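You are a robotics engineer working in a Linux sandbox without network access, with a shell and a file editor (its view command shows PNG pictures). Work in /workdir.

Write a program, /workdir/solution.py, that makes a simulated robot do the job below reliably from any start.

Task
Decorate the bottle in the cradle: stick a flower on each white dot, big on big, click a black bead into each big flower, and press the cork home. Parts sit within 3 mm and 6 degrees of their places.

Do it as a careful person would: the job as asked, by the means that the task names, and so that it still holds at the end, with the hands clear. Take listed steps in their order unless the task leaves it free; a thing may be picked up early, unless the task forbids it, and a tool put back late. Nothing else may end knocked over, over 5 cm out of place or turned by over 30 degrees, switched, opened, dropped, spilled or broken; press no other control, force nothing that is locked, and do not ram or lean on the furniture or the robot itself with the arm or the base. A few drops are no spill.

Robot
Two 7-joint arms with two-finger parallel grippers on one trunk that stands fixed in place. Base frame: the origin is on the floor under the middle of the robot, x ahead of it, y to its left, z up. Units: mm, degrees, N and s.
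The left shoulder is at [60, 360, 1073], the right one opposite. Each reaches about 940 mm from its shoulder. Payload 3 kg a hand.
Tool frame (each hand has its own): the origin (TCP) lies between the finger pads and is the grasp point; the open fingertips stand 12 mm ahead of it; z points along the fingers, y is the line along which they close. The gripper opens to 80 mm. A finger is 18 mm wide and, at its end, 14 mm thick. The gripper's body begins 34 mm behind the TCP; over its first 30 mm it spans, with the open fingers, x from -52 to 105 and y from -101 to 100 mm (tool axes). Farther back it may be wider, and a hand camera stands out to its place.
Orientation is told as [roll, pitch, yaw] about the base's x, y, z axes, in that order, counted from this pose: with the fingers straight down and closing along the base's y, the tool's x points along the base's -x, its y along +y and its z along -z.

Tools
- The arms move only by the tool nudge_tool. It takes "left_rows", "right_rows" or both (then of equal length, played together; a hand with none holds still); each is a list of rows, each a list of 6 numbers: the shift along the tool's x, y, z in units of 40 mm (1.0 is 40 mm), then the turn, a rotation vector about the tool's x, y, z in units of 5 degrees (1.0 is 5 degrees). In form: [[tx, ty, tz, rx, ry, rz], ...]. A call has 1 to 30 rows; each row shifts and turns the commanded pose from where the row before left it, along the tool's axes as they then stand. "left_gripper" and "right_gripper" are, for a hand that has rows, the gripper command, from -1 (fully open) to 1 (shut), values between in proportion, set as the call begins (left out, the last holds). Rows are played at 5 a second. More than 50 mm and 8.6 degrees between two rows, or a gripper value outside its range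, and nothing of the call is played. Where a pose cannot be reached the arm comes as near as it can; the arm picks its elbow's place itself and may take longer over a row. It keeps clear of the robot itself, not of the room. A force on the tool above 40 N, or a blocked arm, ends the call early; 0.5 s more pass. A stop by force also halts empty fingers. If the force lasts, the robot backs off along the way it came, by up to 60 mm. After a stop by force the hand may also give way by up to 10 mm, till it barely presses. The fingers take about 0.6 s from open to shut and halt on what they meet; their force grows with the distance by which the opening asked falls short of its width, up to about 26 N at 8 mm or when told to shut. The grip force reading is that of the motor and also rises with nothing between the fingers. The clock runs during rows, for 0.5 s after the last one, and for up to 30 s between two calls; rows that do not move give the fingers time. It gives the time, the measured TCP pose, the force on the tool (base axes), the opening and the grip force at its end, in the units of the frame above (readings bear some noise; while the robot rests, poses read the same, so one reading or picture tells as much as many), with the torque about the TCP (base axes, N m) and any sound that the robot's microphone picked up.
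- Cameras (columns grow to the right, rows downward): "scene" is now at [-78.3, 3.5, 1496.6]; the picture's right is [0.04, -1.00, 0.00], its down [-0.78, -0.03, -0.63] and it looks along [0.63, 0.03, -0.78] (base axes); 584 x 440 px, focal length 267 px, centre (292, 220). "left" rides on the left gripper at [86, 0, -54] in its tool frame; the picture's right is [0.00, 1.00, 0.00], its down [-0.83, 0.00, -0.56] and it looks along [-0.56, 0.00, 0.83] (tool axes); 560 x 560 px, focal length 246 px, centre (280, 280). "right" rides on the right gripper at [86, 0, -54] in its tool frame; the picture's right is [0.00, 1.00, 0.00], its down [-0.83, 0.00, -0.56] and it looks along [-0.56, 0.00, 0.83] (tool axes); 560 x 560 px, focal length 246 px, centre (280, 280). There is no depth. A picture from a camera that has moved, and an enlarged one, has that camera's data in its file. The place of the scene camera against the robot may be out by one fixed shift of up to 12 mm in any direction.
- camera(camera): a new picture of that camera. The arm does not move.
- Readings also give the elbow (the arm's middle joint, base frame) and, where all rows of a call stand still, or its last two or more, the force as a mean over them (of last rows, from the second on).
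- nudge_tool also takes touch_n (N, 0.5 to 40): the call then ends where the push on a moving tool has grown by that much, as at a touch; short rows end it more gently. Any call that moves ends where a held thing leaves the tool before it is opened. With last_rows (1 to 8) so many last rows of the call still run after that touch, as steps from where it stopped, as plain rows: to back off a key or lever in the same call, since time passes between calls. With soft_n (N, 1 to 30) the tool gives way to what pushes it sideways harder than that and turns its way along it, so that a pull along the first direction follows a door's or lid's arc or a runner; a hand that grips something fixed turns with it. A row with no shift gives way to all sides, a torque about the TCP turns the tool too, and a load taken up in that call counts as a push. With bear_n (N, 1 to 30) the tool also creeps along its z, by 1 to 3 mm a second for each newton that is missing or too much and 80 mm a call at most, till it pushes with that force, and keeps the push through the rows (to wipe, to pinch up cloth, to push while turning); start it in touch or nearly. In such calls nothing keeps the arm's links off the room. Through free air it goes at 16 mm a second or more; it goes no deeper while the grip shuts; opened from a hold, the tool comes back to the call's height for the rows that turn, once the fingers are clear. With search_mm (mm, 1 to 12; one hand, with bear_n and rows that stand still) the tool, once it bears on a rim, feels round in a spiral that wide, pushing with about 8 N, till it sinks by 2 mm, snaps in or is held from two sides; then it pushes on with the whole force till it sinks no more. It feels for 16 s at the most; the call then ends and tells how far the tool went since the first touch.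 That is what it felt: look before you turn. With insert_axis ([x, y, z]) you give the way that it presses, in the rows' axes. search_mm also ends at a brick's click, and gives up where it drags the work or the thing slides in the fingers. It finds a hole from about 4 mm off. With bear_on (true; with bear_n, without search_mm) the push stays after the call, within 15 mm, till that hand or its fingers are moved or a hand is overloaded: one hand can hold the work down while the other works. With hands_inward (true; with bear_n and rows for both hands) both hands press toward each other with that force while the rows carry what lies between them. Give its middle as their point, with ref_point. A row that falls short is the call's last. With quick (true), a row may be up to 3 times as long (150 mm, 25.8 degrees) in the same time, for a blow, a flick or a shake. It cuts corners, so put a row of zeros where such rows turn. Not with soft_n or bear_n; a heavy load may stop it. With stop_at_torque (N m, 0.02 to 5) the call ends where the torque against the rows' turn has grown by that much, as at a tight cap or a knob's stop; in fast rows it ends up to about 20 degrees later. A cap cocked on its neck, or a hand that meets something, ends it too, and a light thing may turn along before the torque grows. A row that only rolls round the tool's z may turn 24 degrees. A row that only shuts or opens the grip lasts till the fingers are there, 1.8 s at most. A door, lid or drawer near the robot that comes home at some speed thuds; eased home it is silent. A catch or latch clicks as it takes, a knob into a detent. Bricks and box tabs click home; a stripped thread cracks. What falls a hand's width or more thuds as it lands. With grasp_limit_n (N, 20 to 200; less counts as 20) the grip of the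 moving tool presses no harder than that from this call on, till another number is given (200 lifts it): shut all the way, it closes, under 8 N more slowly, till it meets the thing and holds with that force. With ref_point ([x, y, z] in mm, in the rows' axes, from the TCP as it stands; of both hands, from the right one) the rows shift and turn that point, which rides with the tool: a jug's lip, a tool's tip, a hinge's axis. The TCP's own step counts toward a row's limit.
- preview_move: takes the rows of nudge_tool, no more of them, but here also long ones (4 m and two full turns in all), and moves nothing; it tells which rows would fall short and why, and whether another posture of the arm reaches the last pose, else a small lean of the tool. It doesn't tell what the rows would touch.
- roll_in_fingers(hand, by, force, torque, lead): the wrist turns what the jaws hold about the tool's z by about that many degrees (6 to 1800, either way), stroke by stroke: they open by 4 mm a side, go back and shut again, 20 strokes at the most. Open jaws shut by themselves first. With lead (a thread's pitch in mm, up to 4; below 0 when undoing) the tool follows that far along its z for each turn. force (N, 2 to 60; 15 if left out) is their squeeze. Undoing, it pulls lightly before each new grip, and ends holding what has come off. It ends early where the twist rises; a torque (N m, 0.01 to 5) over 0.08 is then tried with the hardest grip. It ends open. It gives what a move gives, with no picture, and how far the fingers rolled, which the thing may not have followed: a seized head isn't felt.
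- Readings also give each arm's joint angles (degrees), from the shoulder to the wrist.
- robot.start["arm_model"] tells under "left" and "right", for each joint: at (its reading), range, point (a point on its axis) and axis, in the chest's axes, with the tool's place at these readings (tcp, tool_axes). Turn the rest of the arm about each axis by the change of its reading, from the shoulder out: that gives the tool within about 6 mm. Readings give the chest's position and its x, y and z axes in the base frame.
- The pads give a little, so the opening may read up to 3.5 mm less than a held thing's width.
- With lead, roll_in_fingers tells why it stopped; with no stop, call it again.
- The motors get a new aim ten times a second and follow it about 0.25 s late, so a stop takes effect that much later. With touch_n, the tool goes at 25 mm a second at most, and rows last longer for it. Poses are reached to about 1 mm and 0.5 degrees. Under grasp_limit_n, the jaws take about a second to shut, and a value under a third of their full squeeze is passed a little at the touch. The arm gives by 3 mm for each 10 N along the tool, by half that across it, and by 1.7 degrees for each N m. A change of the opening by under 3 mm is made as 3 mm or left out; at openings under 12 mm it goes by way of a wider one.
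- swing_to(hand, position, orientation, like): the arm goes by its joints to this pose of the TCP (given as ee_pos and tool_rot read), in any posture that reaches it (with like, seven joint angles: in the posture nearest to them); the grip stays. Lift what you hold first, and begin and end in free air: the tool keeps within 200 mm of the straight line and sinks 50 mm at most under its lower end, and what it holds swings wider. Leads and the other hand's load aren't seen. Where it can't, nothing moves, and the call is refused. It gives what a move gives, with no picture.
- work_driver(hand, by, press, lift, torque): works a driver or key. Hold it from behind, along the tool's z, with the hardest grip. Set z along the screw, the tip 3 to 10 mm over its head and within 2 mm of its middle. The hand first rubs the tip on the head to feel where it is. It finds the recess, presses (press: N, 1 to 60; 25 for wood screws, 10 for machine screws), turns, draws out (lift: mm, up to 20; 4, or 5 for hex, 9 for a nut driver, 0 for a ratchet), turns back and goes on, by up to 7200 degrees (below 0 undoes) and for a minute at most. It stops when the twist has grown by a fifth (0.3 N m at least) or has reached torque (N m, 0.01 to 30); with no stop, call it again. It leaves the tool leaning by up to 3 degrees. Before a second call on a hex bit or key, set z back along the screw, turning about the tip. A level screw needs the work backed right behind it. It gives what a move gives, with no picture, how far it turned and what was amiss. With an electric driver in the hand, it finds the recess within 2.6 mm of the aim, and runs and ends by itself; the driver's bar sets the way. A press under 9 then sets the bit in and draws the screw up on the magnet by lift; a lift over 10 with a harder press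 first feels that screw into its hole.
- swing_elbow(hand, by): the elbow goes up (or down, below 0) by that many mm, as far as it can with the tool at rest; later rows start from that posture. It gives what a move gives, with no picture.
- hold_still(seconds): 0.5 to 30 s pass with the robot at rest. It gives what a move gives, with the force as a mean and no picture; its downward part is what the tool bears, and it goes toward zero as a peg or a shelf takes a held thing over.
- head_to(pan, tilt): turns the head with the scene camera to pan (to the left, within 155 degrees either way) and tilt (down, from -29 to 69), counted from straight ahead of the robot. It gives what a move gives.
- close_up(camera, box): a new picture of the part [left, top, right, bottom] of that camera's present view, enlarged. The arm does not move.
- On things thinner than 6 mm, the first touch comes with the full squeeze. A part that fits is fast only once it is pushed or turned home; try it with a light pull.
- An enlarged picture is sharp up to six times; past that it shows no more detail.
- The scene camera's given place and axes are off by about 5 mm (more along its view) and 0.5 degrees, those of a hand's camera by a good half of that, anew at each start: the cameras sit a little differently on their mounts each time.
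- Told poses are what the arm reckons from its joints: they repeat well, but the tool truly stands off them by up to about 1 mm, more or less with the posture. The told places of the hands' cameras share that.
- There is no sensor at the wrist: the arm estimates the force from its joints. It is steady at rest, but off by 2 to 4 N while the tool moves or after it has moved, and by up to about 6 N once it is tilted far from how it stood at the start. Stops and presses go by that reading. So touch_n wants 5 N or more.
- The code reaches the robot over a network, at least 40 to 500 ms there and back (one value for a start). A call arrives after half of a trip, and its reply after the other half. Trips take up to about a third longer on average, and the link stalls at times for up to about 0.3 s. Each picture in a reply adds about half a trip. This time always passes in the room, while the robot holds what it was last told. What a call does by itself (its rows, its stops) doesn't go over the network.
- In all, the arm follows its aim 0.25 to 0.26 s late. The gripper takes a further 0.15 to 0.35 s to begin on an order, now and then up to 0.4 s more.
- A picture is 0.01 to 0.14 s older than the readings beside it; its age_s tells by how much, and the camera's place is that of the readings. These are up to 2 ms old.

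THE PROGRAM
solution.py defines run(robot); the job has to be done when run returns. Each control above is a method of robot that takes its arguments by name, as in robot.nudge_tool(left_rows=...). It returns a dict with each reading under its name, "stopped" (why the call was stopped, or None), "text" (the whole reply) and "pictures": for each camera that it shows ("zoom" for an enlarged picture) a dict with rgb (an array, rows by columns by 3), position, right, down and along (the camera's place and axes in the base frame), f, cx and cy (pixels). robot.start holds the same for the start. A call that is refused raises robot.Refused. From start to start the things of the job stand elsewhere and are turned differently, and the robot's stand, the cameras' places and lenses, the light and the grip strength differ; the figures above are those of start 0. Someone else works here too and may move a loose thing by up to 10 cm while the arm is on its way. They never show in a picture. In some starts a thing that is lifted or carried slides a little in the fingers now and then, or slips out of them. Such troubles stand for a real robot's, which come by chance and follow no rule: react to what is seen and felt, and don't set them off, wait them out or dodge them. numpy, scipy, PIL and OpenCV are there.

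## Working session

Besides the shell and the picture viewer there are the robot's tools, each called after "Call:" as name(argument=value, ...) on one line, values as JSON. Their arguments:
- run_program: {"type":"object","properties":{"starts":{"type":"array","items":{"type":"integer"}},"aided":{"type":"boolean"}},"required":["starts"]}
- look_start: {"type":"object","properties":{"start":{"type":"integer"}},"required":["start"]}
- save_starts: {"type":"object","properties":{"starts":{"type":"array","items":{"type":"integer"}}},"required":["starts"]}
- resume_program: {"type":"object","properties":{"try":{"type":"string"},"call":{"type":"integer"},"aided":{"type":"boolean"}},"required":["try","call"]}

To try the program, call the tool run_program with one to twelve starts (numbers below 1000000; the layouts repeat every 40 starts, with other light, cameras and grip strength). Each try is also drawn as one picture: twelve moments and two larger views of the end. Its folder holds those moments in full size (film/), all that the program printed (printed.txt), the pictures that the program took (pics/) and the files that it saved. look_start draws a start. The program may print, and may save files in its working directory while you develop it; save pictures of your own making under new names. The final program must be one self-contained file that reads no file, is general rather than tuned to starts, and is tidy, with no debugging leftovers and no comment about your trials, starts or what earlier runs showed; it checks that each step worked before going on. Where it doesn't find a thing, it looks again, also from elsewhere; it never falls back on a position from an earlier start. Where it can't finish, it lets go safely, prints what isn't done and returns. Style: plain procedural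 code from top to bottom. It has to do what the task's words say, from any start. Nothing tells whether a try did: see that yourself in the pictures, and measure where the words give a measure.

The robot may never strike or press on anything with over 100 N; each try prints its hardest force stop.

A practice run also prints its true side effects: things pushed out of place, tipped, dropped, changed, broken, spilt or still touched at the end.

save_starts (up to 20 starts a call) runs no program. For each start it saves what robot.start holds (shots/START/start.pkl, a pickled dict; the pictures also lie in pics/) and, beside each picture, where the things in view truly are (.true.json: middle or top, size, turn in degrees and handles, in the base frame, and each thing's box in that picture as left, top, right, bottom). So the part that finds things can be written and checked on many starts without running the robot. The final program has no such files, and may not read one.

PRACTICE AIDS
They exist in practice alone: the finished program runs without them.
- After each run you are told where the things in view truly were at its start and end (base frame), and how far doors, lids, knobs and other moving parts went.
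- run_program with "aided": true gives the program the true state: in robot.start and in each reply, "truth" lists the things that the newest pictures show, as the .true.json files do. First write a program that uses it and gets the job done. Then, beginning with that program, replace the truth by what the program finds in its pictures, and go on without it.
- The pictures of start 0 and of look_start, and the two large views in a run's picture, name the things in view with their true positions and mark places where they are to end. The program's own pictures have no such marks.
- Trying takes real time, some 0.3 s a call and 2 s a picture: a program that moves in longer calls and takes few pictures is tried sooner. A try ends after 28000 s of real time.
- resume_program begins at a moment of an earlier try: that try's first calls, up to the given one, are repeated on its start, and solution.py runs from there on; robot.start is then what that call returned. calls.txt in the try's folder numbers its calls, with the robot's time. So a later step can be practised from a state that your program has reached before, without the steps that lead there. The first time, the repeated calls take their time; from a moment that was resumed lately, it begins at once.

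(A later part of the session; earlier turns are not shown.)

```bash
cd /workdir; cat src/c_vision.py src/d_shapes.py src/e_bottle.py
```

```text
# ---------------------------------------------------------------- pictures

def as_view(picture, camera):
    """A picture with the place and axes of its camera, corrected by the calibration."""
    axes = np.array([picture["right"], picture["down"], picture["along"]]).T
    view = {"rgb": picture["rgb"], "f": picture["f"], "mid": np.r_[picture["cx"], picture["cy"]],
            "eye": np.array(picture["position"]), "axes": axes, "camera": camera}
    if camera in HANDS:
        view.update(pose=state[camera]["pose"], opening=state[camera]["opening"])
        view = remounted(view, state[camera]["mount"])
    return view


def remounted(view, mount):
    """The view after a shift and a turn of its camera on the mount, and a shift in the room."""
    eye = view["eye"] + view["axes"] @ mount[:3] + mount[6:]
    return dict(view, eye=eye, axes=view["axes"] @ turn(mount[3:6]))


def pixels_of(view, points):
    seen = (points - view["eye"]) @ view["axes"]
    return view["mid"] + view["f"] * seen[..., :2] / seen[..., 2:]


def rays_of(view, pixels):
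    flat = (np.asarray(pixels, float) - view["mid"]) / view["f"]
    return np.concatenate([flat, np.ones_like(flat[..., :1])], -1) @ view["axes"].T


def on_level(view, pixels, height):
    """Where the pixels lie on a level plane."""
    rays = rays_of(view, pixels)
    return view["eye"] + rays * (height - view["eye"][2]) / rays[..., 2:]


def scale_at(view, point):
    """Pixels for each mm at a point."""
    return view["f"] / ((point - view["eye"]) @ view["axes"][:, 2])


def picture(camera):
    return as_view(state["robot"].camera(camera=camera)["pictures"][camera], camera)


def enlarged(camera, middle, half, size=(560, 560)):
    """An enlarged picture of a square about a pixel."""
    half = int(np.clip(half, size[0] / 12 + 1, min(size) / 2))
    left, top = np.clip(np.round(middle).astype(int) - half, 0, np.array(size) - 2 * half).tolist()
    reply = state["robot"].close_up(camera=camera, box=[left, top, left + 2 * half, top + 2 * half])
    return as_view(reply["pictures"]["zoom"], camera)


def close_up(hand, point, radius):
    """An enlarged picture, from the hand's camera, of what lies within a radius of a point."""
    arm = state[hand]
    tool = axes_of(arm["pose"])
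    axes = np.c_[[0, 1, 0], np.cross(CAMERA_SIGHT, [0, 1, 0]), CAMERA_SIGHT]
    lens = state["robot"].start["pictures"][hand]
    view = remounted({"eye": arm["pose"][:3] + tool @ CAMERA_PLACE, "axes": tool @ axes,
                      "f": lens["f"], "mid": np.r_[lens["cx"], lens["cy"]]}, arm["mount"])
    return enlarged(hand, pixels_of(view, point), 1.1 * radius * scale_at(view, point))


def face(hand, point, distance, sights=(-UP,), aside=0):
    """Bring the hand's camera to face a point, looking so many degrees aside of the sights."""
    aim = CAMERA_PLACE + CAMERA_SIGHT * distance
    poses = np.array([pose_with(point, aim, 0, pitch, yaw)
                      for pitch in range(-30, 46, 15) for yaw in range(-240, 241, 20)])
    poses = poses[clearance(poses, 80, obstacles()) > 20]
    if not len(poses):
        return False
    apart = np.min([angle_between(axes_of(poses) @ CAMERA_SIGHT, sight) for sight in sights], 0)
    hidden = screened(point + revolved([(9, 3)], 6), carried(poses, CAMERA_PLACE[None])).mean(1)
    cost = strain(hand, poses) + effort(hand, poses) + np.abs(apart - aside) / 12 + 3 * hidden
    make_room_for(hand)
    return any(travel(hand, poses[k], 80) for k in cheapest(cost, 15))


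def smooth_colours(view, blur=1.0):
    """Red, green and blue of a picture, with the grain taken out."""
    return cv2.GaussianBlur(view["rgb"].astype(np.float32), (0, 0), blur).transpose(2, 0, 1)


def blobs(mask, least):
    """The connected patches of a mask, largest first, each as an array of pixels."""
    count, labels, stats, _ = cv2.connectedComponentsWithStats(mask.astype(np.uint8))
    order = [k for k in 1 + np.argsort(-stats[1:, 4]) if stats[k, 4] >= least]
    return [np.argwhere(labels == k)[:, ::-1] + 0.5 for k in order[:60]]


def filled(view, pixels, grow=0):
    """A mask of the hull round these pixels, grown by so many pixels."""
    mask = np.zeros(view["rgb"].shape[:2], np.uint8)
    hull = cv2.convexHull(np.clip(pixels, -5000, 5000).astype(np.int32))
    cv2.fillConvexPoly(mask, hull, 1)
    if grow >= 1:
        cv2.polylines(mask, [hull], True, 1, int(2 * grow))
    return mask > 0


def sample(image, pixels):
    grid = (pixels - 0.5).astype(np.float32)
    return cv2.remap(image, grid[..., 0], grid[..., 1], cv2.INTER_LINEAR,
                     borderMode=cv2.BORDER_REPLICATE)


def find_circle(view, image, centre, radius, reach):
    """The rim of a nearly level disc that is brighter than its surroundings.

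    Gives its centre, its radius and the share of the rim that was seen.
    """
    angles = np.linspace(0, 2 * np.pi, 60, endpoint=False)
    spokes = np.c_[np.cos(angles), np.sin(angles)]
    oval = np.c_[np.cos(2 * angles), np.sin(2 * angles)]
    for reach in (reach, reach / 2, reach / 4):
        radii = np.linspace(radius - reach, radius + reach, 61)
        flat = spokes[:, None] * radii[:, None]
        shades = sample(image, pixels_of(view, centre + flat @ np.eye(2, 3)))
        drops = cv2.GaussianBlur(-np.gradient(shades, axis=1), (0, 1), 2)
        rim = flat[np.arange(len(flat)), drops.argmax(1)]
        fit = least_squares(lambda x: np.linalg.norm(rim - x[:2], axis=1) - x[2] - oval @ x[3:],
                            [0, 0, radius, 0, 0], loss="cauchy", f_scale=reach / 10)
        centre, radius = centre + np.r_[fit.x[:2], 0], fit.x[2]
    limit = 0.1 + 0.6 / scale_at(view, centre)
    return centre, radius, np.mean((np.abs(fit.fun) < limit) & (drops.max(1) > 0))


# ---------------------------------------------------------------- shapes

def revolved(profile, count=24):
    """Points round the z axis for a profile of (radius, z)."""
    angles = np.linspace(0, 2 * np.pi, count, endpoint=False)
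    return np.array([[r * np.cos(a), r * np.sin(a), z] for r, z in profile for a in angles])


def flower_shape(spread, length, width):
    """Five oval petals with rounded tops, the first one along x."""
    profile = [(0.92, -4.5), (1, -2), (0.99, 2.1), (0.86, 3.6), (0.55, 4.5)]
    petal = revolved(profile) * [length, width, 1] + [spread, 0, 0]
    petal = np.vstack([petal, revolved([(2, -4.5), (2, 4.5)], 10)])
    return [petal @ turn(UP * 72 * k).T for k in range(5)]


def bottle_shape():
    """The flat bottle on its side, in the bench frame."""
    rings = [(-52, 22, 18), (-48, 34, 20), (-38, 46.5, 22), (-24, 51.5, 22), (94, 47.5, 22),
             (100, 45, 20), (102.5, 40, 16)]
    angles = np.linspace(0, 2 * np.pi, 40, endpoint=False)
    across, high = [np.sign(w) * np.abs(w) ** 0.5 for w in (np.cos(angles), np.sin(angles))]
    body = [np.c_[np.full(len(angles), u), across * v, high * z] for u, v, z in rings]
    neck = revolved([(13.5, -102), (15, -100), (17.5, -86)])[:, [2, 0, 1]]
    return [np.vstack(body), neck]


# A shape is a list of convex pieces. A part has its origin in the middle of the band where it
# is gripped, and goes in along its -z.
HEADS = {"bead": [(5.35, -3.9), (5.8, -3.3), (5.8, 3.5), (3.4, 6)],
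         "cork": [(14.5, -9.5), (15.9, -8.5), (15.9, 7.5), (13.8, 9.5)]}
SHAPES = {
    "big": flower_shape(8.7, 5.25, 5.45),
    "small": flower_shape(5.35, 3.65, 3.55),
    "bead": [revolved(HEADS["bead"]), revolved([(1.5, -9.9), (2.25, -8.6), (2.25, -3)])],
    "cork": [revolved(HEADS["cork"]), revolved([(8.5, -25.5), (10.5, -23), (10.5, -9)])],
    "bottle": bottle_shape()}
COMPASS = np.array([[np.cos(a), np.sin(a)] for a in np.arange(48) * np.pi / 24])


def points_of(part):
    return np.vstack(SHAPES[part["kind"]]) @ part["axes"].T + part["centre"]


def tilt_of(part):
    return angle_between(part["axes"][:, 2], UP)


def outline_of(view, pixels):
    """How far a patch of pixels reaches in each direction of the picture."""
    hull = cv2.convexHull(pixels.astype(np.float32))[:, 0]
    ends = hull[(hull @ COMPASS.T).argmax(0)]
    inside = ((ends > 2) & (ends < np.array(view["rgb"].shape[1::-1]) - 2)).all(1)
    return {"view": view, "reach": (ends * COMPASS).sum(1) + 0.3, "use": inside}


def fit_shape(part, outlines, shift=(50, 50, 50), twist=(0.01, 0.01, 90), soft=1):
    """Move a part till it fills its outlines.

    `shift` and `twist` tell how far it may be off along and about each axis of the room.
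    The result has a "misfit" in mm.
    """
    def moved(x):
        return dict(part, centre=part["centre"] + x[:3], axes=turn(x[3:]) @ part["axes"])

    def misses(x):
        points = points_of(moved(x))
        return np.concatenate([
            line["use"] * ((pixels_of(line["view"], points) @ COMPASS.T).max(0) - line["reach"])
            / scale_at(line["view"], part["centre"]) for line in outlines])

    def residuals(x):
        errors = misses(x)
        return np.r_[errors / (1 + (errors / soft) ** 2) ** 0.25, x / np.r_[shift, twist]]

    x = least_squares(residuals, np.full(6, 0.01), x_scale=[1, 1, 1, 5, 5, 5], max_nfev=30).x
    return dict(moved(x), misfit=np.abs(misses(x)).mean())


# ---------------------------------------------------------------- the bottle and the cameras

def blue_patches(view, least):
    red, green, blue = smooth_colours(view)
    mask = (blue > 1.6 * red + 12) & (blue > 1.2 * green)
    return blobs(cv2.morphologyEx(mask.astype(np.uint8), cv2.MORPH_CLOSE, np.ones((3, 3))), least)


def white_patches(view, patch):
    """The white patches that lie within a blue one."""
    red, green, blue = smooth_colours(view)
    body = filled(view, patch)
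    white = body & (red > 0.72 * blue) & (blue > 0.8 * red) & (red > 0.5 * np.median(blue[body]))
    return blobs(white, max(6, len(patch) / 400))


def dot_count(view, patch):
    """How many filled ellipses of white a blue patch has."""
    count = 0
    for spot in white_patches(view, patch):
        long, short = np.sqrt(np.linalg.eigvalsh(np.cov(spot.T)))[::-1]
        count += long < 3 * short and abs(len(spot) / (4 * np.pi * long * short) - 1) < 0.05
    return count


def fit_bottle(view, patch):
    """The level bottle that best fills a blue patch."""
    ray = rays_of(view, patch.mean(0))
    distance = view["f"] * np.sqrt(15000 / filled(view, patch).sum())
    guesses = [{"kind": "bottle", "centre": view["eye"] + ray * distance, "axes": turn(UP * yaw)}
               for yaw in range(0, 360, 45)]
    fits = [fit_shape(guess, [outline_of(view, patch)], (500,) * 3, (0.01, 0.01, 500), soft=2)
            for guess in guesses]
    return min(fits, key=lambda fit: fit["misfit"])


def find_bottle():
    """Look round with the head for the blue bottle that has white dots."""
    robot = state["robot"]
    pan, tilt = robot.start["head pan, tilt"]
    for aim in [None, (pan - 20, tilt), (pan + 20, tilt), (0, 35), (0, 65), (-45, 50), (45, 50)]:
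        if aim:
            robot.head_to(pan=aim[0], tilt=aim[1])
        scene = picture("scene")
        size = scene["rgb"].shape[1::-1]
        for patch in blue_patches(scene, 80)[:5]:
            view = enlarged("scene", patch.mean(0), 0.7 * np.ptp(patch, axis=0).max(), size)
            for body in blue_patches(view, 3000)[:2]:
                if dot_count(view, body) >= 3:
                    bottle = fit_bottle(view, body)
                    if bottle["misfit"] < 4:
                        return bottle
    raise Trouble("the bottle with the white dots was not found")


def dots_in(view, patch, height):
    """Centre and radius of each white dot that a view shows, on a level plane."""
    red = smooth_colours(view)[0]
    dots = []
    for spot in white_patches(view, patch):
        points = on_level(view, spot, height)
        radius = np.sqrt(2 * points[:, :2].var(0).sum())
        if 4 < radius < 14:
            centre, radius, seen = find_circle(view, red, points.mean(0), radius, 2.5)
            if seen > 0.7:
                dots.append((centre, radius))
    return dots


def notch_pixels(view):
    """The two black notches between the shut finger pads, or None."""
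    shade = cv2.GaussianBlur(np.log(view["rgb"].mean(2) + 6), (0, 0), 3)
    pits = np.minimum(*[cv2.morphologyEx(shade, cv2.MORPH_BLACKHAT, np.ones(size))
                        for size in ((1, 25), (25, 1))])
    spots = blobs(pits > max(0.2, 0.4 * pits.max()), 12)
    spots = [(spot.mean(0), sample(pits, spot.mean(0)[None, None])[0, 0]) for spot in spots]
    expected = pixels_of(view, view["pose"][:3] + PAD_NOTCHES @ axes_of(view["pose"]).T)
    apart = expected[1, 1] - expected[0, 1]
    pairs = [(depth_a * depth_b, np.array([a, b])) for a, depth_a in spots for b, depth_b in spots
             if abs(a[0] - b[0]) < 8 and 0.82 < (b[1] - a[1]) / apart < 1.25]
    return max(pairs, key=lambda pair: pair[0])[1] if pairs else None


def calibration_views(hand):
    """Views of the bottle from above and from well-spread sides."""
    views = []
    for aside in (0, 38, 38, 38):
        sights = [view["axes"][:, 2] for view in views] or [-UP]
        if face(hand, from_bench(UP * BOTTLE_TOP), 230, sights, aside):
            views.append(close_up(hand, from_bench([0, 0, 0]), 135))
    return views


def calibrate(hand):
    """Find how the hand's camera truly sits, and with it the bottle and its dots."""
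    arm = state[hand]
    arm["mount"] = np.zeros(9)
    views = calibration_views(hand)
    if len(views) < 2:
        return False
    set_opening(hand, 0)
    shut = enlarged(hand, [280, 380], 55)
    notches = notch_pixels(shut)
    views = [view for view in views if blue_patches(view, 3000)]
    patches = [blue_patches(view, 3000)[0] for view in views]
    if len(views) < 2:
        return False
    offset = np.mean([view["pose"][:3] + axes_of(view["pose"]) @ CAMERA_PLACE - view["eye"]
                      for view in views + [shut]], 0)

    outlines = [outline_of(view, patch) for view, patch in zip(views, patches)]
    bottle = fit_shape(state["bench"], outlines)
    height = bottle["centre"][2] + BOTTLE_TOP
    dots, sightings = [], []
    for view, patch in zip(views, patches):
        for centre, radius in dots_in(view, patch, height):
            near = [k for k, dot in enumerate(dots) if np.linalg.norm(dot[0] - centre) < 16]
            if not near:
                dots.append((centre, radius))
            sightings.append((view, pixels_of(view, centre), near[0] if near else len(dots) - 1))

    def residuals(x):
        mount = np.r_[x[:6], offset]
        centres = np.c_[x[7:].reshape(-1, 2), np.full(len(dots), x[6])]
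        errors = [(pixels_of(remounted(view, mount), centres[k]) - pixel) / scale_at(view, centres[k])
                  for view, pixel, k in sightings]
        if notches is not None:
            marks = shut["pose"][:3] + PAD_NOTCHES @ axes_of(shut["pose"]).T
            errors += list(3 * (pixels_of(remounted(shut, mount), marks) - notches)
                           / scale_at(shut, marks[0]))
        return np.r_[np.ravel(errors), x[:3] / 30, x[3:6]]

    if len(sightings) < 8:
        return False
    x = np.r_[np.zeros(6), height, np.ravel([dot[0][:2] for dot in dots])]
    x = least_squares(residuals, x, loss="soft_l1", f_scale=0.5).x
    if np.median(np.abs(residuals(x))) > 0.6:
        return False
    arm["mount"] = np.r_[x[:6], offset]
    outlines = [dict(line, view=remounted(line["view"], arm["mount"])) for line in outlines]
    bottle["centre"][2] = x[6] - BOTTLE_TOP
    bottle = fit_shape(bottle, outlines, (50, 50, 0.01))
    print(hand, 'misfit', bottle["misfit"])  # DEV
    if bottle["misfit"] > 1.5:
        return False
    state["bench"] = state["bottle"] = arm["bench"] = bottle
    arm["dots"] = [{"centre": np.r_[x[7 + 2 * k:9 + 2 * k], x[6]], "radius": dot[1]}
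                   for k, dot in enumerate(dots) if sum(s[2] == k for s in sightings) >= 2]
    white = np.median([view["rgb"][int(pixel[1]), int(pixel[0])] for view, pixel, _ in sightings], 0)
    arm["white"] = white / white[1]
    print(hand, 'mount', arm["mount"].round(2), 'res %.2f' % np.median(np.abs(residuals(x))), 'n', len(sightings), notches is not None, 'bench', arm["bench"]["centre"].round(1), 'yaw %.2f' % np.degrees(np.arctan2(*arm["bench"]["axes"][1::-1, 0])), 'misfit %.2f' % arm["bench"]["misfit"])  # DEV
    return True
```

```bash
cd /workdir; cat src/f_parts.py src/g_find.py
```

```text
# ---------------------------------------------------------------- seeing the parts

def true_colours(view):
    """Red, green and blue of a hand camera's picture, without the camera's colour cast."""
    white = state[view["camera"]]["white"].astype(np.float32)
    return smooth_colours(view, 1.2) / white[:, None, None] + 2


def shade_of(view, family):
    """A picture in which parts of a family are darker than what lies round them."""
    if family not in view:
        red, green, blue = true_colours(view)
        if family == "rims":
            shade = 0.25 * np.sqrt(np.dstack([red, green, blue]))
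        elif family == "flower":
            shade = 3 * np.clip(blue / green + np.abs(red / green - 1.12) / 2, 0.3, 1)
        elif family == "bead":
            shade = 0.35 * np.sqrt(np.abs(red - blue) + np.abs(red - green) + 0.5 * green)
        else:
            shade = (5 * np.clip(green / red, 0.72, 0.86) + 0.8 * np.log(green)
                     + 2 * np.clip(blue / red - 1.3, 0, 1))
        view[family] = shade
    return view[family]


def hidden_by_hand(view):
    """A mask of the fingers and the gripper's body in a hand camera's picture."""
    if "hidden" not in view:
        inner = view["opening"] / 2
        boxes = [block([-30, 33], [-100, 100], [-60, -33], 0)]
        for side in (-1, 1):
            boxes.append(block([-9.5, 9.5], side * (inner + np.array([0, 15])), [-8, 12.5], 0))
            boxes.append(block([-12, 12], side * (inner + np.array([0, 30])), [-34, -8], 0))
        corners = [view["pose"][:3] + box[:, :3] @ axes_of(view["pose"]).T for box in boxes]
        view["hidden"] = np.any([filled(view, pixels_of(view, box), 3) for box in corners], 0)
    return view["hidden"]


def silhouette(part, view):
    """Points of a part that lie on its outline in a view, and the outward normals there."""
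    points, normals = [], []
    covered = hidden_by_hand(view).astype(np.uint8)
    for piece in SHAPES[part["kind"]][:1 if part.get("sunk") else None]:
        piece = piece @ part["axes"].T + part["centre"]
        flat = pixels_of(view, piece)
        hull = cv2.convexHull(flat.astype(np.float32), returnPoints=False)[:, 0]
        cv2.fillConvexPoly(covered, np.round(8 * flat[hull] - 4).astype(np.int32), 1, shift=3)
        loop = np.r_[hull, hull[0]]
        run = np.r_[0, np.linalg.norm(np.diff(flat[loop], axis=0), axis=1).cumsum()]
        marks = np.arange(0, run[-1], 0.6 * scale_at(view, part["centre"]))
        points.append(np.transpose([np.interp(marks, run, piece[loop, k]) for k in range(3)]))
        rim = pixels_of(view, points[-1])
        normals.append(unit(np.roll(rim, -1, 0) - np.roll(rim, 1, 0))[:, ::-1] * [1, -1])
    points, normals = np.vstack(points), np.vstack(normals)
    covered[[0, -1]] = covered[:, [0, -1]] = 1
    beside = (pixels_of(view, points) + 3 * normals).astype(int).clip(0, len(covered) - 1)
    free = (covered[beside[:, 1], beside[:, 0]] == 0) & ~screened(points, view["eye"])
    return points[free], normals[free]


def rims(part, view):
    """Points on the round edges of a bead's or cork's head that face a view, and normals there."""
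    profile = np.array(HEADS[part["kind"]])
    sides = np.diff(np.vstack([profile[0] * [0, 1], profile, profile[-1] * [0, 1]]), axis=0)
    faces = revolved(unit(sides[:, ::-1] * [1, -1]), 60).reshape(-1, 60, 3) @ part["axes"].T
    points = revolved(profile, 60).reshape(-1, 60, 3) @ part["axes"].T + part["centre"]
    sights = unit(view["eye"] - points)
    facing = np.maximum((faces[:-1] * sights).sum(2), (faces[1:] * sights).sum(2)) > 0.05
    flat = pixels_of(view, points)
    normals = unit(np.roll(flat, -1, 1) - np.roll(flat, 1, 1))[..., ::-1] * [1, -1]
    at = flat.astype(int).clip(0, len(view["rgb"]) - 1)
    free = facing & ~hidden_by_hand(view)[at[..., 1], at[..., 0]]
    return points[free], normals[free]


def edges_near(part, view, reach):
    """For each point of the outline: how far outside it the picture's edge lies, and how clear
    that edge is; and how the point moves outward with each shift and turn of the part."""
    by_rims = part.get("gripped") and part["kind"] in HEADS
    points, normals = rims(part, view) if by_rims else silhouette(part, view)
    if len(points) < 3:
        return np.zeros(0), np.zeros(0), np.zeros((0, 6))
    offsets = np.arange(-reach - 0.3, reach + 0.31, 0.1)
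    across = normals[:, None] * offsets[:, None] * scale_at(view, part["centre"])
    shades = sample(shade_of(view, "rims" if by_rims else FAMILY[part["kind"]]),
                    pixels_of(view, points)[:, None] + across)
    shades = cv2.GaussianBlur(shades, (0, 1), 1.5)
    rises = shades[:, 6:] - shades[:, :-6]
    if by_rims:
        rises = np.linalg.norm(rises, axis=2)
    elif part["kind"] == "bead":
        rises = np.maximum(rises, -0.5 * rises)
    best = (rises * (1 - 0.5 * (offsets[3:-3] / reach) ** 2)).argmax(1)
    clear = np.clip(rises[np.arange(len(best)), best] / 0.3, 0, 1)
    sights = (points - view["eye"]) @ view["axes"]
    slant = -(normals * sights[:, :2]).sum(1) / sights[:, 2]
    outward = np.c_[normals, slant] @ view["axes"].T
    levers = np.radians(np.cross(points - part["centre"], outward))
    return offsets[3:-3][best], clear, np.c_[outward, levers]


def fit_part(part, views, doubt=(5, 5, 5, 30, 30, 30), axes=np.eye(6), reaches=(3, 2.4, 1.8, 1.2, 0.8, 0.6)):
    """Move a part till its outline lies on the edges in the views.

    `doubt` tells how far it may be off along and about the given axes. The result has a
    "match", the share of its outline that is borne out by an edge, and tells if it is "shown".
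    """
    basis = axes * doubt
    moved = np.zeros(6)
    for reach in reaches:
        found = [edges_near(part, view, reach) for view in views]
        misses, clear, slopes = [np.concatenate(column) for column in zip(*found)]
        slopes, change = slopes @ basis, np.zeros(6)
        for _ in range(3):
            weights = 3 * clear / (1 + (3 * (misses - slopes @ change) / reach) ** 2) / reach
            change = np.linalg.solve((slopes.T * weights) @ slopes + np.eye(6),
                                     (slopes.T * weights) @ misses - moved)
        moved += change
        step = basis @ change
        part = dict(part, centre=part["centre"] + step[:3], axes=turn(step[3:]) @ part["axes"])
    agreement = clear * np.exp(-((misses - slopes @ change) / 0.25) ** 2)
    return dict(part, match=agreement.sum() / max(len(agreement), 20), shown=len(agreement) > 25)


# ---------------------------------------------------------------- finding the parts

def ring_of(image, radius, count):
    """The image as it is at points on a ring round each pixel."""
    shifts = np.round(revolved([(radius, 0)], count)[:, :2]).astype(int)
    return [np.roll(image, shift, (0, 1)) for shift in shifts]


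def peaks(strength, least, apart):
    """Row, column and strength of the peaks of an image that lie well apart."""
    strength, found = strength.copy(), []
    while strength.max() > least and len(found) < 12:
        row, column = np.unravel_index(strength.argmax(), strength.shape)
        found.append((row, column, strength.max()))
        cv2.circle(strength, (int(column), int(row)), int(apart(strength.max())), 0, -1)
    return found


def sightings(view, middle, half):
    """Rough guesses at the parts that a view shows in a square about a point."""
    steps = np.arange(-half, half + 1.0)
    plan = to_bench(middle) + np.dstack(np.meshgrid(steps, steps, [0]))
    plan[..., 2] = ground_under(plan, [TABLE, BOARD, BOTTLE[1]]) + 5.5
    grid = from_bench(plan)
    pixels = pixels_of(view, grid)
    bottle = points_of(state["bottle"])
    behind_bottle = filled(view, pixels_of(view, np.vstack([bottle, bottle + UP * 8])))
    seen = (np.isfinite(ground_under(plan, WORK_AREA))
            & ((pixels > 0) & (pixels < len(view["rgb"]))).all(2)
            & ((grid - view["eye"]) @ view["axes"][:, 2] > 0)
            & (sample(hidden_by_hand(view).astype(np.float32), pixels) == 0)
            & ((sample(behind_bottle.astype(np.float32), pixels) == 0) | (plan[..., 2] > 0)))

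    def plan_of(image):
        return sample(cv2.GaussianBlur(image, (0, 0), 0.3 * scale_at(view, middle)), pixels)

    def depth_of(mask, gaps):
        disc = cv2.getStructuringElement(cv2.MORPH_ELLIPSE, (gaps, gaps))
        whole = cv2.morphologyEx(np.pad(mask & seen, 9).astype(np.uint8), cv2.MORPH_CLOSE, disc)
        return cv2.GaussianBlur(cv2.distanceTransform(whole, cv2.DIST_L2, 5), (0, 0), 1)[9:-9, 9:-9]

    dark = cv2.morphologyEx(plan_of(shade_of(view, "bead")), cv2.MORPH_OPEN, np.ones((3, 3)))
    inner = np.percentile(ring_of(dark, 2, 4) + ring_of(dark, 4, 8), 70, axis=0)
    contrast = cv2.GaussianBlur(np.percentile(ring_of(dark, 9.5, 16), 30, axis=0) / inner, (0, 0), 1)
    red, green, blue = colours = np.array([cv2.blur(plan_of(c), (4, 4)) for c in true_colours(view)])
    black = seen & (colours.max(0) < 1.35 * colours.min(0)) & (dark < 2.6)
    brown = (green < 0.8 * red) & (blue < 0.9 * green)
    found = [("big" if depth > 8 else "small", row, column, depth / 4) for row, column, depth
             in peaks(depth_of(plan_of(shade_of(view, "flower")) < 1.4, 9), 3.2, lambda depth: 1.6 * depth + 4)]
    found += [("bead", *peak) for peak in peaks(contrast * black, 1.12, lambda _: 11)]
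    found += [("cork", row, column, depth / 6) for row, column, depth
              in peaks(depth_of(brown, 3), 6, lambda _: 40)]
    return [{"kind": kind, "centre": grid[row, column], "axes": np.eye(3), "sure": sure}
            for kind, row, column, sure in found]


def gap_between(a, b):
    return np.linalg.norm((a["centre"] - b["centre"])[:2])


def alike(a, b, within):
    return FAMILY[a["kind"]] == FAMILY[b["kind"]] and gap_between(a, b) < within


def forget(*parts):
    state["loose"] = [other for other in state["loose"] if not any(other is part for part in parts)]


def look_over(hand, point, half, distance):
    """Look down at a square of the bench and note the loose parts in it."""
    if face(hand, point, distance):
        for part in sightings(close_up(hand, point, 1.15 * half), point, half):
            same = [known for known in state["loose"] + fitted() if alike(part, known, 10)]
            if all(known["sure"] < part["sure"] for known in same):
                forget(*same)
                state["loose"].append(part)


def nearest_hand(point):
    return min(state["hands"], key=lambda hand: np.linalg.norm(point - SHOULDERS[hand]))


def survey(rows, half, distance):
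    """Look over the bench afresh, square by square."""
    state["loose"] = []
    points = [from_bench([u, v, BOARD_TOP]) for u in np.arange(-350 + half, 500, 1.3 * half) for v in rows]
    for hand in state["hands"]:
        for point in points:
            if nearest_hand(point) == hand:
                look_over(hand, point, half, distance)


def relief(flower, view):
    """How deeply the face that the view shows is grooved: the glued underside is smooth."""
    radius = SHAPES[flower["kind"]][0][:, 0].max()
    height = 4.4 * np.sign((view["eye"] - flower["centre"]) @ flower["axes"][:, 2])
    rings = revolved([(share * radius, height) for share in (0.35, 0.45, 0.55)], 72)
    pixels = pixels_of(view, rings @ flower["axes"].T + flower["centre"]).reshape(3, 72, 2)
    shades = sample(np.log(smooth_colours(view, 1.5).sum(0) + 1), pixels)
    return np.abs(np.fft.rfft(shades)[:, 5:21:5]).mean() / 36


def right_way_up(hand, flower, views):
    """The flower with its axis pointing out of its grooved face."""
    def slant(view):
        return 90 - abs(90 - angle_between(view["eye"] - flower["centre"], flower["axes"][:, 2]))

    for side in (1, -1):
        if min(map(slant, views)) > 50 and face(hand, flower["centre"], 170, [side * flower["axes"][:, 2]]):
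            views = views + [close_up(hand, flower["centre"], 26)]
            flower = fit_part(flower, views)
    view = min(views, key=slant)
    top_shows = (view["eye"] - flower["centre"]) @ flower["axes"][:, 2] > 0
    if slant(view) < 60 and top_shows != (relief(flower, view) > 0.007):
        flower = fit_part(dict(flower, axes=flower["axes"] @ turn([180, 0, 0])), views)
    return flower


def best_fit(kinds, centre, views):
    """The part, of these kinds and however it lies about a point, that best matches the views."""
    guesses = []
    for kind in kinds:
        if FAMILY[kind] == "flower":
            lies = [(0, 0, spin) for spin in (0, 24, 48)]
            lies += [(way, tilt, spin) for tilt in (40, 90) for way in range(0, 360, 60) for spin in (0, 36)]
        else:
            lies = [(way, tilt, 0) for tilt in (90, 135) for way in range(0, 360, 30)]
            lies += [(0, 0, 0), (0, 180, 0)]
        guesses += [{"kind": kind, "centre": centre, "axes": axes}
                    for axes in Rotation.from_euler("ZXZ", lies, degrees=True).as_matrix()]
    wide = 6 if kinds == ["cork"] else 3
    fits = [fit_part(guess, views, reaches=(wide, wide, 2, 1)) for guess in guesses]
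    fits = [fit_part(fit, views, reaches=(1.6, 1.2, 0.8, 0.6))
            for fit in sorted(fits, key=lambda fit: -fit["match"])[:6]]
    return max(fits, key=lambda fit: fit["match"])


def meeting_point(views, points):
    """Where the sight lines from the views through the points come closest together."""
    flats = [np.eye(3) - np.outer(*[unit(point - view["eye"])] * 2) for view, point in zip(views, points)]
    flats.append(0.02 * np.eye(3))
    return np.linalg.solve(sum(flats), sum(flat @ point for flat, point in zip(flats, points + points[:1])))


def rested(part):
    """The part, set level and on the ground under it where it nearly is so already."""
    axis, tilt = part["axes"][:, 2], tilt_of(part)
    even = 90 * round(tilt / 90)
    if abs(tilt - even) < 8:
        part = dict(part, axes=turn(unit(np.cross(UP, axis)) * (even - tilt)) @ part["axes"])
    lowest = to_bench(points_of(part))[:, 2].min()
    gap = ground_under(to_bench(part["centre"]), GROUND) - lowest
    return dict(part, centre=part["centre"] + UP * (0.6 * gap if abs(gap) < 3 else 0))


def inspect(part):
    """Look closely, from two sides, at what was sighted, and note how it truly lies."""
    hand = nearest_hand(part["centre"])
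    spot, views, centres = part, [], []
    for aside in (0, 35):
        if face(hand, spot["centre"], 165, [view["axes"][:, 2] for view in views] or [-UP], aside):
            views.append(close_up(hand, spot["centre"], 40 if part["kind"] == "cork" else 28))
            near = [other for other in sightings(views[-1], spot["centre"], 40) if alike(other, spot, 18)
                    and not any(alike(other, done, 7) for done in fitted())]
            if not near and not centres:
                break
            spot = min(near, key=lambda other: gap_between(other, spot), default=spot)
            centres.append(spot["centre"])
    forget(part)
    if len(centres) < 2:
        return None
    kinds = [kind for kind in FAMILY if FAMILY[kind] == FAMILY[part["kind"]]]
    part = best_fit(kinds, meeting_point(views, centres), views)
    log('fit', part)  # DEV
    if part["match"] < 0.48:
        return None
    if FAMILY[part["kind"]] == "flower":
        part = right_way_up(hand, part, views)
    forget(*[other for other in state["loose"] if alike(other, part, 12)])
    state["loose"].append(dict(rested(part), sure=9))
    return state["loose"][-1]


def find(kind, near):
    """A loose part of this kind, freshly measured; the bench is searched again if need be."""
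    def doubt(part):
        return (np.linalg.norm(part["centre"] - near) + 1000 * (part["kind"] != kind)
                + 20000 * max(0, SURE - part["sure"]))

    for search in [None, ([-40], 150, 330), ([-115, 70], 100, 230), ([-150, -30, 90], 85, 200)]:
        if search:
            survey(*search)
        for _ in range(7):
            hopes = [part for part in state["loose"] if FAMILY[part["kind"]] == FAMILY[kind]
                     and (part["kind"] == kind or "match" not in part)]
            if not hopes:
                break
            rough = min(hopes, key=doubt)
            part = inspect(rough)
            if part and part["kind"] == kind:
                return part
            if not part and rough["sure"] > SURE:
                look_over(nearest_hand(rough["centre"]), rough["centre"], 125, 280)
                forget(*[other for other in state["loose"] if alike(other, rough, 4)])
    raise Trouble(f"no loose {NAMES[kind]} was found")
```

```bash
cd /workdir; ls runs/021_start3 | head -30; grep -n "SEAT\|contact\|released\|pressed\|check\|TRUE bottle\|push\|press pose" runs/021_start3/printed.txt | head -120
```

```text
calls.txt
d_021_held.pkl
d_023_contact.pkl
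d_025_check.pkl
d_029_held.pkl
d_031_contact.pkl
d_032_contact.pkl
d_034_check.pkl
d_038_held.pkl
d_040_contact.pkl
d_042_check.pkl
d_046_held.pkl
d_048_contact.pkl
d_049_contact.pkl
d_051_check.pkl
d_055_held.pkl
d_057_contact.pkl
d_058_contact.pkl
d_060_check.pkl
d_064_held.pkl
d_066_contact.pkl
d_067_contact.pkl
d_069_check.pkl
d_073_check.pkl
d_078_held.pkl
d_080_beadin.pkl
d_081_check.pkl
d_085_held.pkl
d_087_beadin.pkl
d_088_check.pkl
6:SEAT big [33. -9. 22.] try 0 t 52
13:  contact p23 big [34 -8 26] tilt 1 m 0.80 err [ 1.  -0.5 -0.9] tt 1 off [ 0.5 -0.4  0.2 -0.3 -0.1  0. ] miss [ 0.7 -0.4 -0. ]
14:  released p24 big [33 -8 26] tilt 0 m 0.78 err [ 0.6 -0.2  0.1] tt 0 miss [ 0.4 -0.1 -0. ]
15:   press pose [683.3 -58.3 834.6   0.    0.  -35.7]
16:     push 0.0 [682.8 -58.2 834.5] [-1.6  0.   1.4] False
17:     push 0.1 [682.9 -58.1 834.4] [-3.5 -1.2  6.9] False
18:     push 0.1 [683.  -58.  834.4] [-6.2 -2.5 12.5] False
19:     push 0.1 [683.  -57.9 834.4] [-5.  -1.1 17.4] False
20:     push 0.1 [683.2 -57.9 834.4] [-4.5 -1.1 17.1] False
21:     push 0.1 [683.3 -57.8 834.4] [-5.5 -1.7 19.1] False
22:   pressed -0.9 False
23:  check p25 [0.6 0.2 0. ] yaw 0.0 misfit 0.40
24:   TRUE bottle [ 1.  -0.2  0.4] tilt 90 yaw 45.0
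26:SEAT big [ 1. 23. 22.] try 0 t 123
33:  contact p31 big [ 1 24 26] tilt 0 m 0.74 err [ 0.6  0.5 -0.9] tt 1 off [ 0.2  0.4  0.5 -0.1  0.1 -0. ] miss [ 1.1  0.9 -0. ]
34:  contact p32 big [ 1 23 26] tilt 0 m 0.76 err [ 1.1  0.7 -0.9] tt 1 off [ 1.  -0.2  0.4 -0.1 -0.1 -0. ] miss [ 0.6  0.1 -0. ]
35:  released p33 big [ 2 23 26] tilt 1 m 0.80 err [0.9 0.2 0.1] tt 0 miss [ 0.4 -0.4 -0.1]
36:   press pose [683.  -14.2 834.6  -0.   -0.   47.1]
37:     push 0.0 [683.3 -14.  834.4] [-2.4 -1.4  1.7] False
38:     push 0.1 [683.3 -13.9 834.3] [-3.7 -2.4  7.4] False
39:     push 0.1 [683.3 -14.1 834.3] [-0.9 -0.4 11.2] False
40:     push 0.1 [683.5 -14.1 834.3] [-2.8 -1.6 16.6] False
41:     push 0.1 [683.6 -14.1 834.3] [-3.1 -1.8 18.4] False
42:   pressed -0.8 False
43:  check p34 [0.3 0.7 0. ] yaw -0.4 misfit 0.43
44:   TRUE bottle [0.5 0.1 0.4] tilt 90 yaw 45.0
47:SEAT big [-13. -22.  22.] try 0 t 193
54:  contact p40 big [-13 -20  26] tilt 1 m 0.79 err [ 0.5 -0.1 -0.9] tt 1 off [ 0.1  0.2  1.  -0.1  0.1  0.2] miss [ 1.1  0.5 -0. ]
55:  released p41 big [-13 -21  26] tilt 0 m 0.84 err [ 0.8 -0.2  0.1] tt 0 miss [ 0.3 -0.6 -0. ]
56:   press pose [641.5 -35.7 834.6  -0.   -0.    3.3]
57:     push 0.0 [641.5 -34.9 834.5] [-1.5  0.9 -0.7] False
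58:     push 0.0 [641.5 -35.1 834.5] [-2.2  2.5  4.7] False
59:     push 0.0 [641.5 -35.  834.5] [-4.7  0.6 10.6] False
60:     push 0.1 [641.6 -34.8 834.4] [-7.  -0.9 16.7] False
61:     push 0.1 [641.6 -34.7 834.4] [-5.7 -1.3 17.9] False
62:     push 0.1 [641.7 -34.7 834.4] [-5.3 -1.5 19.7] False
63:   pressed -0.8 False
64:  check p42 [0.4 1.3 0. ] yaw -0.4 misfit 0.36
65:   TRUE bottle [1.1 0.1 0.4] tilt 90 yaw 45.0
69:SEAT small [48. 27. 22.] try 0 t 268
76:  contact p48 small [49 28 27] tilt 0 m 0.63 err [ 0.8  0.  -0.9] tt 1 off [0.9 0.4 0.4 0.1 0.3 0.1] miss [1.4 0.8 0. ]
77:  contact p49 small [49 28 27] tilt 0 m 0.61 err [ 1.2 -0.1 -0.9] tt 1 off [0.9 1.1 0.3 0.  0.2 0.1] miss [ 0.8  0.6 -0. ]
78:  released p50 small [48 26 26] tilt 0 m 0.84 err [0.5 0.  0.1] tt 0 miss [-0.8 -0.2 -0. ]
79:   press pose [718.4 -43.5 834.6  -0.   -0.   18.2]
80:     push 0.0 [718.9 -43.8 834.4] [-0.1 -1.6  0.2] False
81:     push -0.2 [719.1 -43.  834.6] [-0.5 -1.3  5.2] False
82:     push -0.1 [719.1 -43.  834.5] [-0.4 -0.7  9.8] False
83:     push -0.1 [719.5 -42.7 834.5] [-2.4 -1.3 14.4] False
84:     push 0.1 [719.8 -42.8 834.3] [-3.1 -1.6 17.7] False
85:     push 0.1 [719.8 -42.8 834.3] [-1.9 -2.1 19.3] False
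86:   pressed -0.7 False
87:  check p51 [0.7 1.8 0. ] yaw -0.3 misfit 0.34
88:   TRUE bottle [ 0.9 -0.4  0.4] tilt 90 yaw 45.0
93:SEAT small [ 68. -26.  22.] try 0 t 339
100:  contact p57 small [ 67 -24  27] tilt 0 m 0.73 err [ 0.1  0.9 -0.8] tt 1 off [ 0.   0.1  1.1  0.  -0.   0.3] miss [0.7 1.6 0. ]
101:  contact p58 small [ 69 -25  27] tilt 0 m 0.77 err [ 0.5  1.3 -0.8] tt 1 off [ 0.6  0.2  1.2  0.  -0.   0.3] miss [1.1 0.1 0. ]
102:  released p59 small [ 68 -26  26] tilt 0 m 0.88 err [0.2 0.1 0.1] tt 0 miss [-0.2 -0.1 -0. ]
103:   press pose [696.3 -94.6 834.6  -0.    0.   65. ]
104:     push 0.0 [696.3 -94.8 834.4] [0.1 0.2 0. ] False
105:     push 0.1 [696.2 -94.3 834.3] [-1.1 -1.2  5.7] False
106:     push 0.1 [696.2 -94.3 834.3] [-1.6 -2.3 11. ] False
107:     push 0.2 [696.3 -94.3 834.2] [-2.7 -1.7 16.2] False
108:     push 0.2 [696.4 -94.3 834.2] [-3.6 -2.3 18.1] False
109:   pressed -0.3 False
110:  check p60 [0.8 1.6 0. ] yaw -0.2 misfit 0.39
111:   TRUE bottle [ 0.7 -0.2  0.4] tilt 90 yaw 45.0
117:SEAT small [81.  8. 22.] try 0 t 404
124:  contact p66 small [80 10 27] tilt 1 m 0.80 err [ 0.2  0.7 -0.9] tt 1 off [ 0.4  0.9  0.4 -0.4  0.2  0.1] miss [ 0.6  1.6 -0. ]
125:  contact p67 small [81  9 26] tilt 1 m 0.75 err [ 0.8  0.9 -0.9] tt 0 off [-0.  -0.1 -0.  -0.1 -0.2  0.1] miss [ 0.2 -0.3 -0. ]
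126:  released p68 small [81  9 26] tilt 0 m 0.84 err [1.3 1.  0.1] tt 0 miss [ 0.6 -0.2 -0. ]
127:   press pose [729.7 -79.8 834.6  -0.    0.   60.2]
128:     push 0.0 [729.5 -79.2 834.5] [-0.4 -1.8 -0.1] False
129:     push 0.0 [729.5 -79.2 834.5] [-1.1 -0.6  4.7] False
130:     push 0.1 [729.6 -79.2 834.4] [-3.5 -1.7 10.1] False
131:     push 0.1 [729.7 -79.3 834.4] [-2.7 -2.3 14.8] False
132:     push 0.2 [729.8 -79.4 834.3] [-4.2 -3.3 17.9] False
133:     push 0.2 [729.9 -79.4 834.3] [-3.9 -3.  18. ] False
134:   pressed -0.6 False
135:  check p69 [0.8 1.7 0. ] yaw -0.2 misfit 0.37
136:   TRUE bottle [ 0.7 -0.2  0.4] tilt 90 yaw 45.0
143:SEAT bead [ 2. 24. 31.] try 0 t 473
148:  check p73 [0.5 2.1 0. ] yaw -0.3 misfit 0.31
149:   TRUE bottle [0.4 0.2 0.2] tilt 90 yaw 45.0
156:SEAT bead [ 1. 24. 31.] try 1 t 490
165:   press pose [683.1 -14.1 845.6  -0.   -0.   39.9]
166:     push 0.0 [683.7 -14.7 846.2] [0.7 1.  0.7] False
167:     push 0.1 [684.  -14.5 846.1] [-0.2  0.6  4.9] False
168:     push 0.4 [684.  -14.6 845.8] [-0.5  0.4 10.2] False
170:     push 1.3 [683.7 -14.8 844.9] [-4.5  0.8 13.5] True
171:   pressed -0.2 True
172:  check p81 [1.1 2.2 0. ] yaw -0.2 misfit 0.33
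173:   TRUE bottle [0.5 0.8 0.2] tilt 90 yaw 45.0
181:SEAT bead [34. -7. 31.] try 0 t 544
190:   press pose [ 685.6  -57.6  845.6    0.     0.  -138.1]
192:     push 0.0 [685.9 -58.2 845. ] [ 1.3 -0.6  0.4] True
193:     push 0.2 [686.1 -57.7 844.8] [1.5 0.1 3.4] True
194:     push 0.2 [686.1 -57.8 844.8] [ 1.7 -0.1  7.8] True
195:     push 0.3 [686.2 -58.  844.7] [-0.1  1.4 13. ] True
196:     push 0.4 [686.4 -58.3 844.6] [-2.   2.8 18.3] True
197:     push 0.5 [686.7 -58.5 844.5] [-3.3  2.3 23. ] True
198:     push 0.5 [686.9 -58.8 844.5] [-5.3  3.8 28.2] True
199:   pressed 0.1 True
200:  check p88 [0.9 2.4 0. ] yaw -0.1 misfit 0.32
201:   TRUE bottle [0.7 0.6 0.2] tilt 90 yaw 45.0
210:SEAT bead [-13. -20.  31.] try 0 t 603
219:   press pose [642.6 -33.9 845.4   0.    0.  170.6]
220:     push 0.0 [643.4 -33.5 846.3] [-0.3 -1.4  0.5] False
221:     push 0.3 [643.6 -34.3 846. ] [ 0.9 -0.1  5.4] False
222:     push 0.5 [643.7 -34.3 845.8] [0.2 0.1 9.5] False
224:     push 1.7 [643.3 -33.7 844.6] [-2.2 -0.5 14.6] True
225:   pressed -0.2 True
226:  check p95 [1.5 1.8 0. ] yaw -0.1 misfit 0.45
227:   TRUE bottle [0.7 0.4 0.4] tilt 90 yaw 45.0
237:SEAT cork [-101.    2.    0.] try 0 t 663
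247:     push 0.0 [583.3  53.3 793.2] [ 0.5 -0.6 -1.9] False
248:     push 2.9 [585.6  51.5 792.9] [ 0.4 -0.1 -2.3] False
249:     push 5.4 [587.2  49.6 793.2] [-1.4  1.7 -3.1] False
250:     push 6.2 [588.3  49.5 792.7] [-3.7  6.2 -2. ] False
251:     push 9.2 [590.7  47.7 792.5] [-5.   8.5  0. ] False
252:     push 10.7 [592.3  47.2 792.6] [-9.  10.3  2. ] False
```

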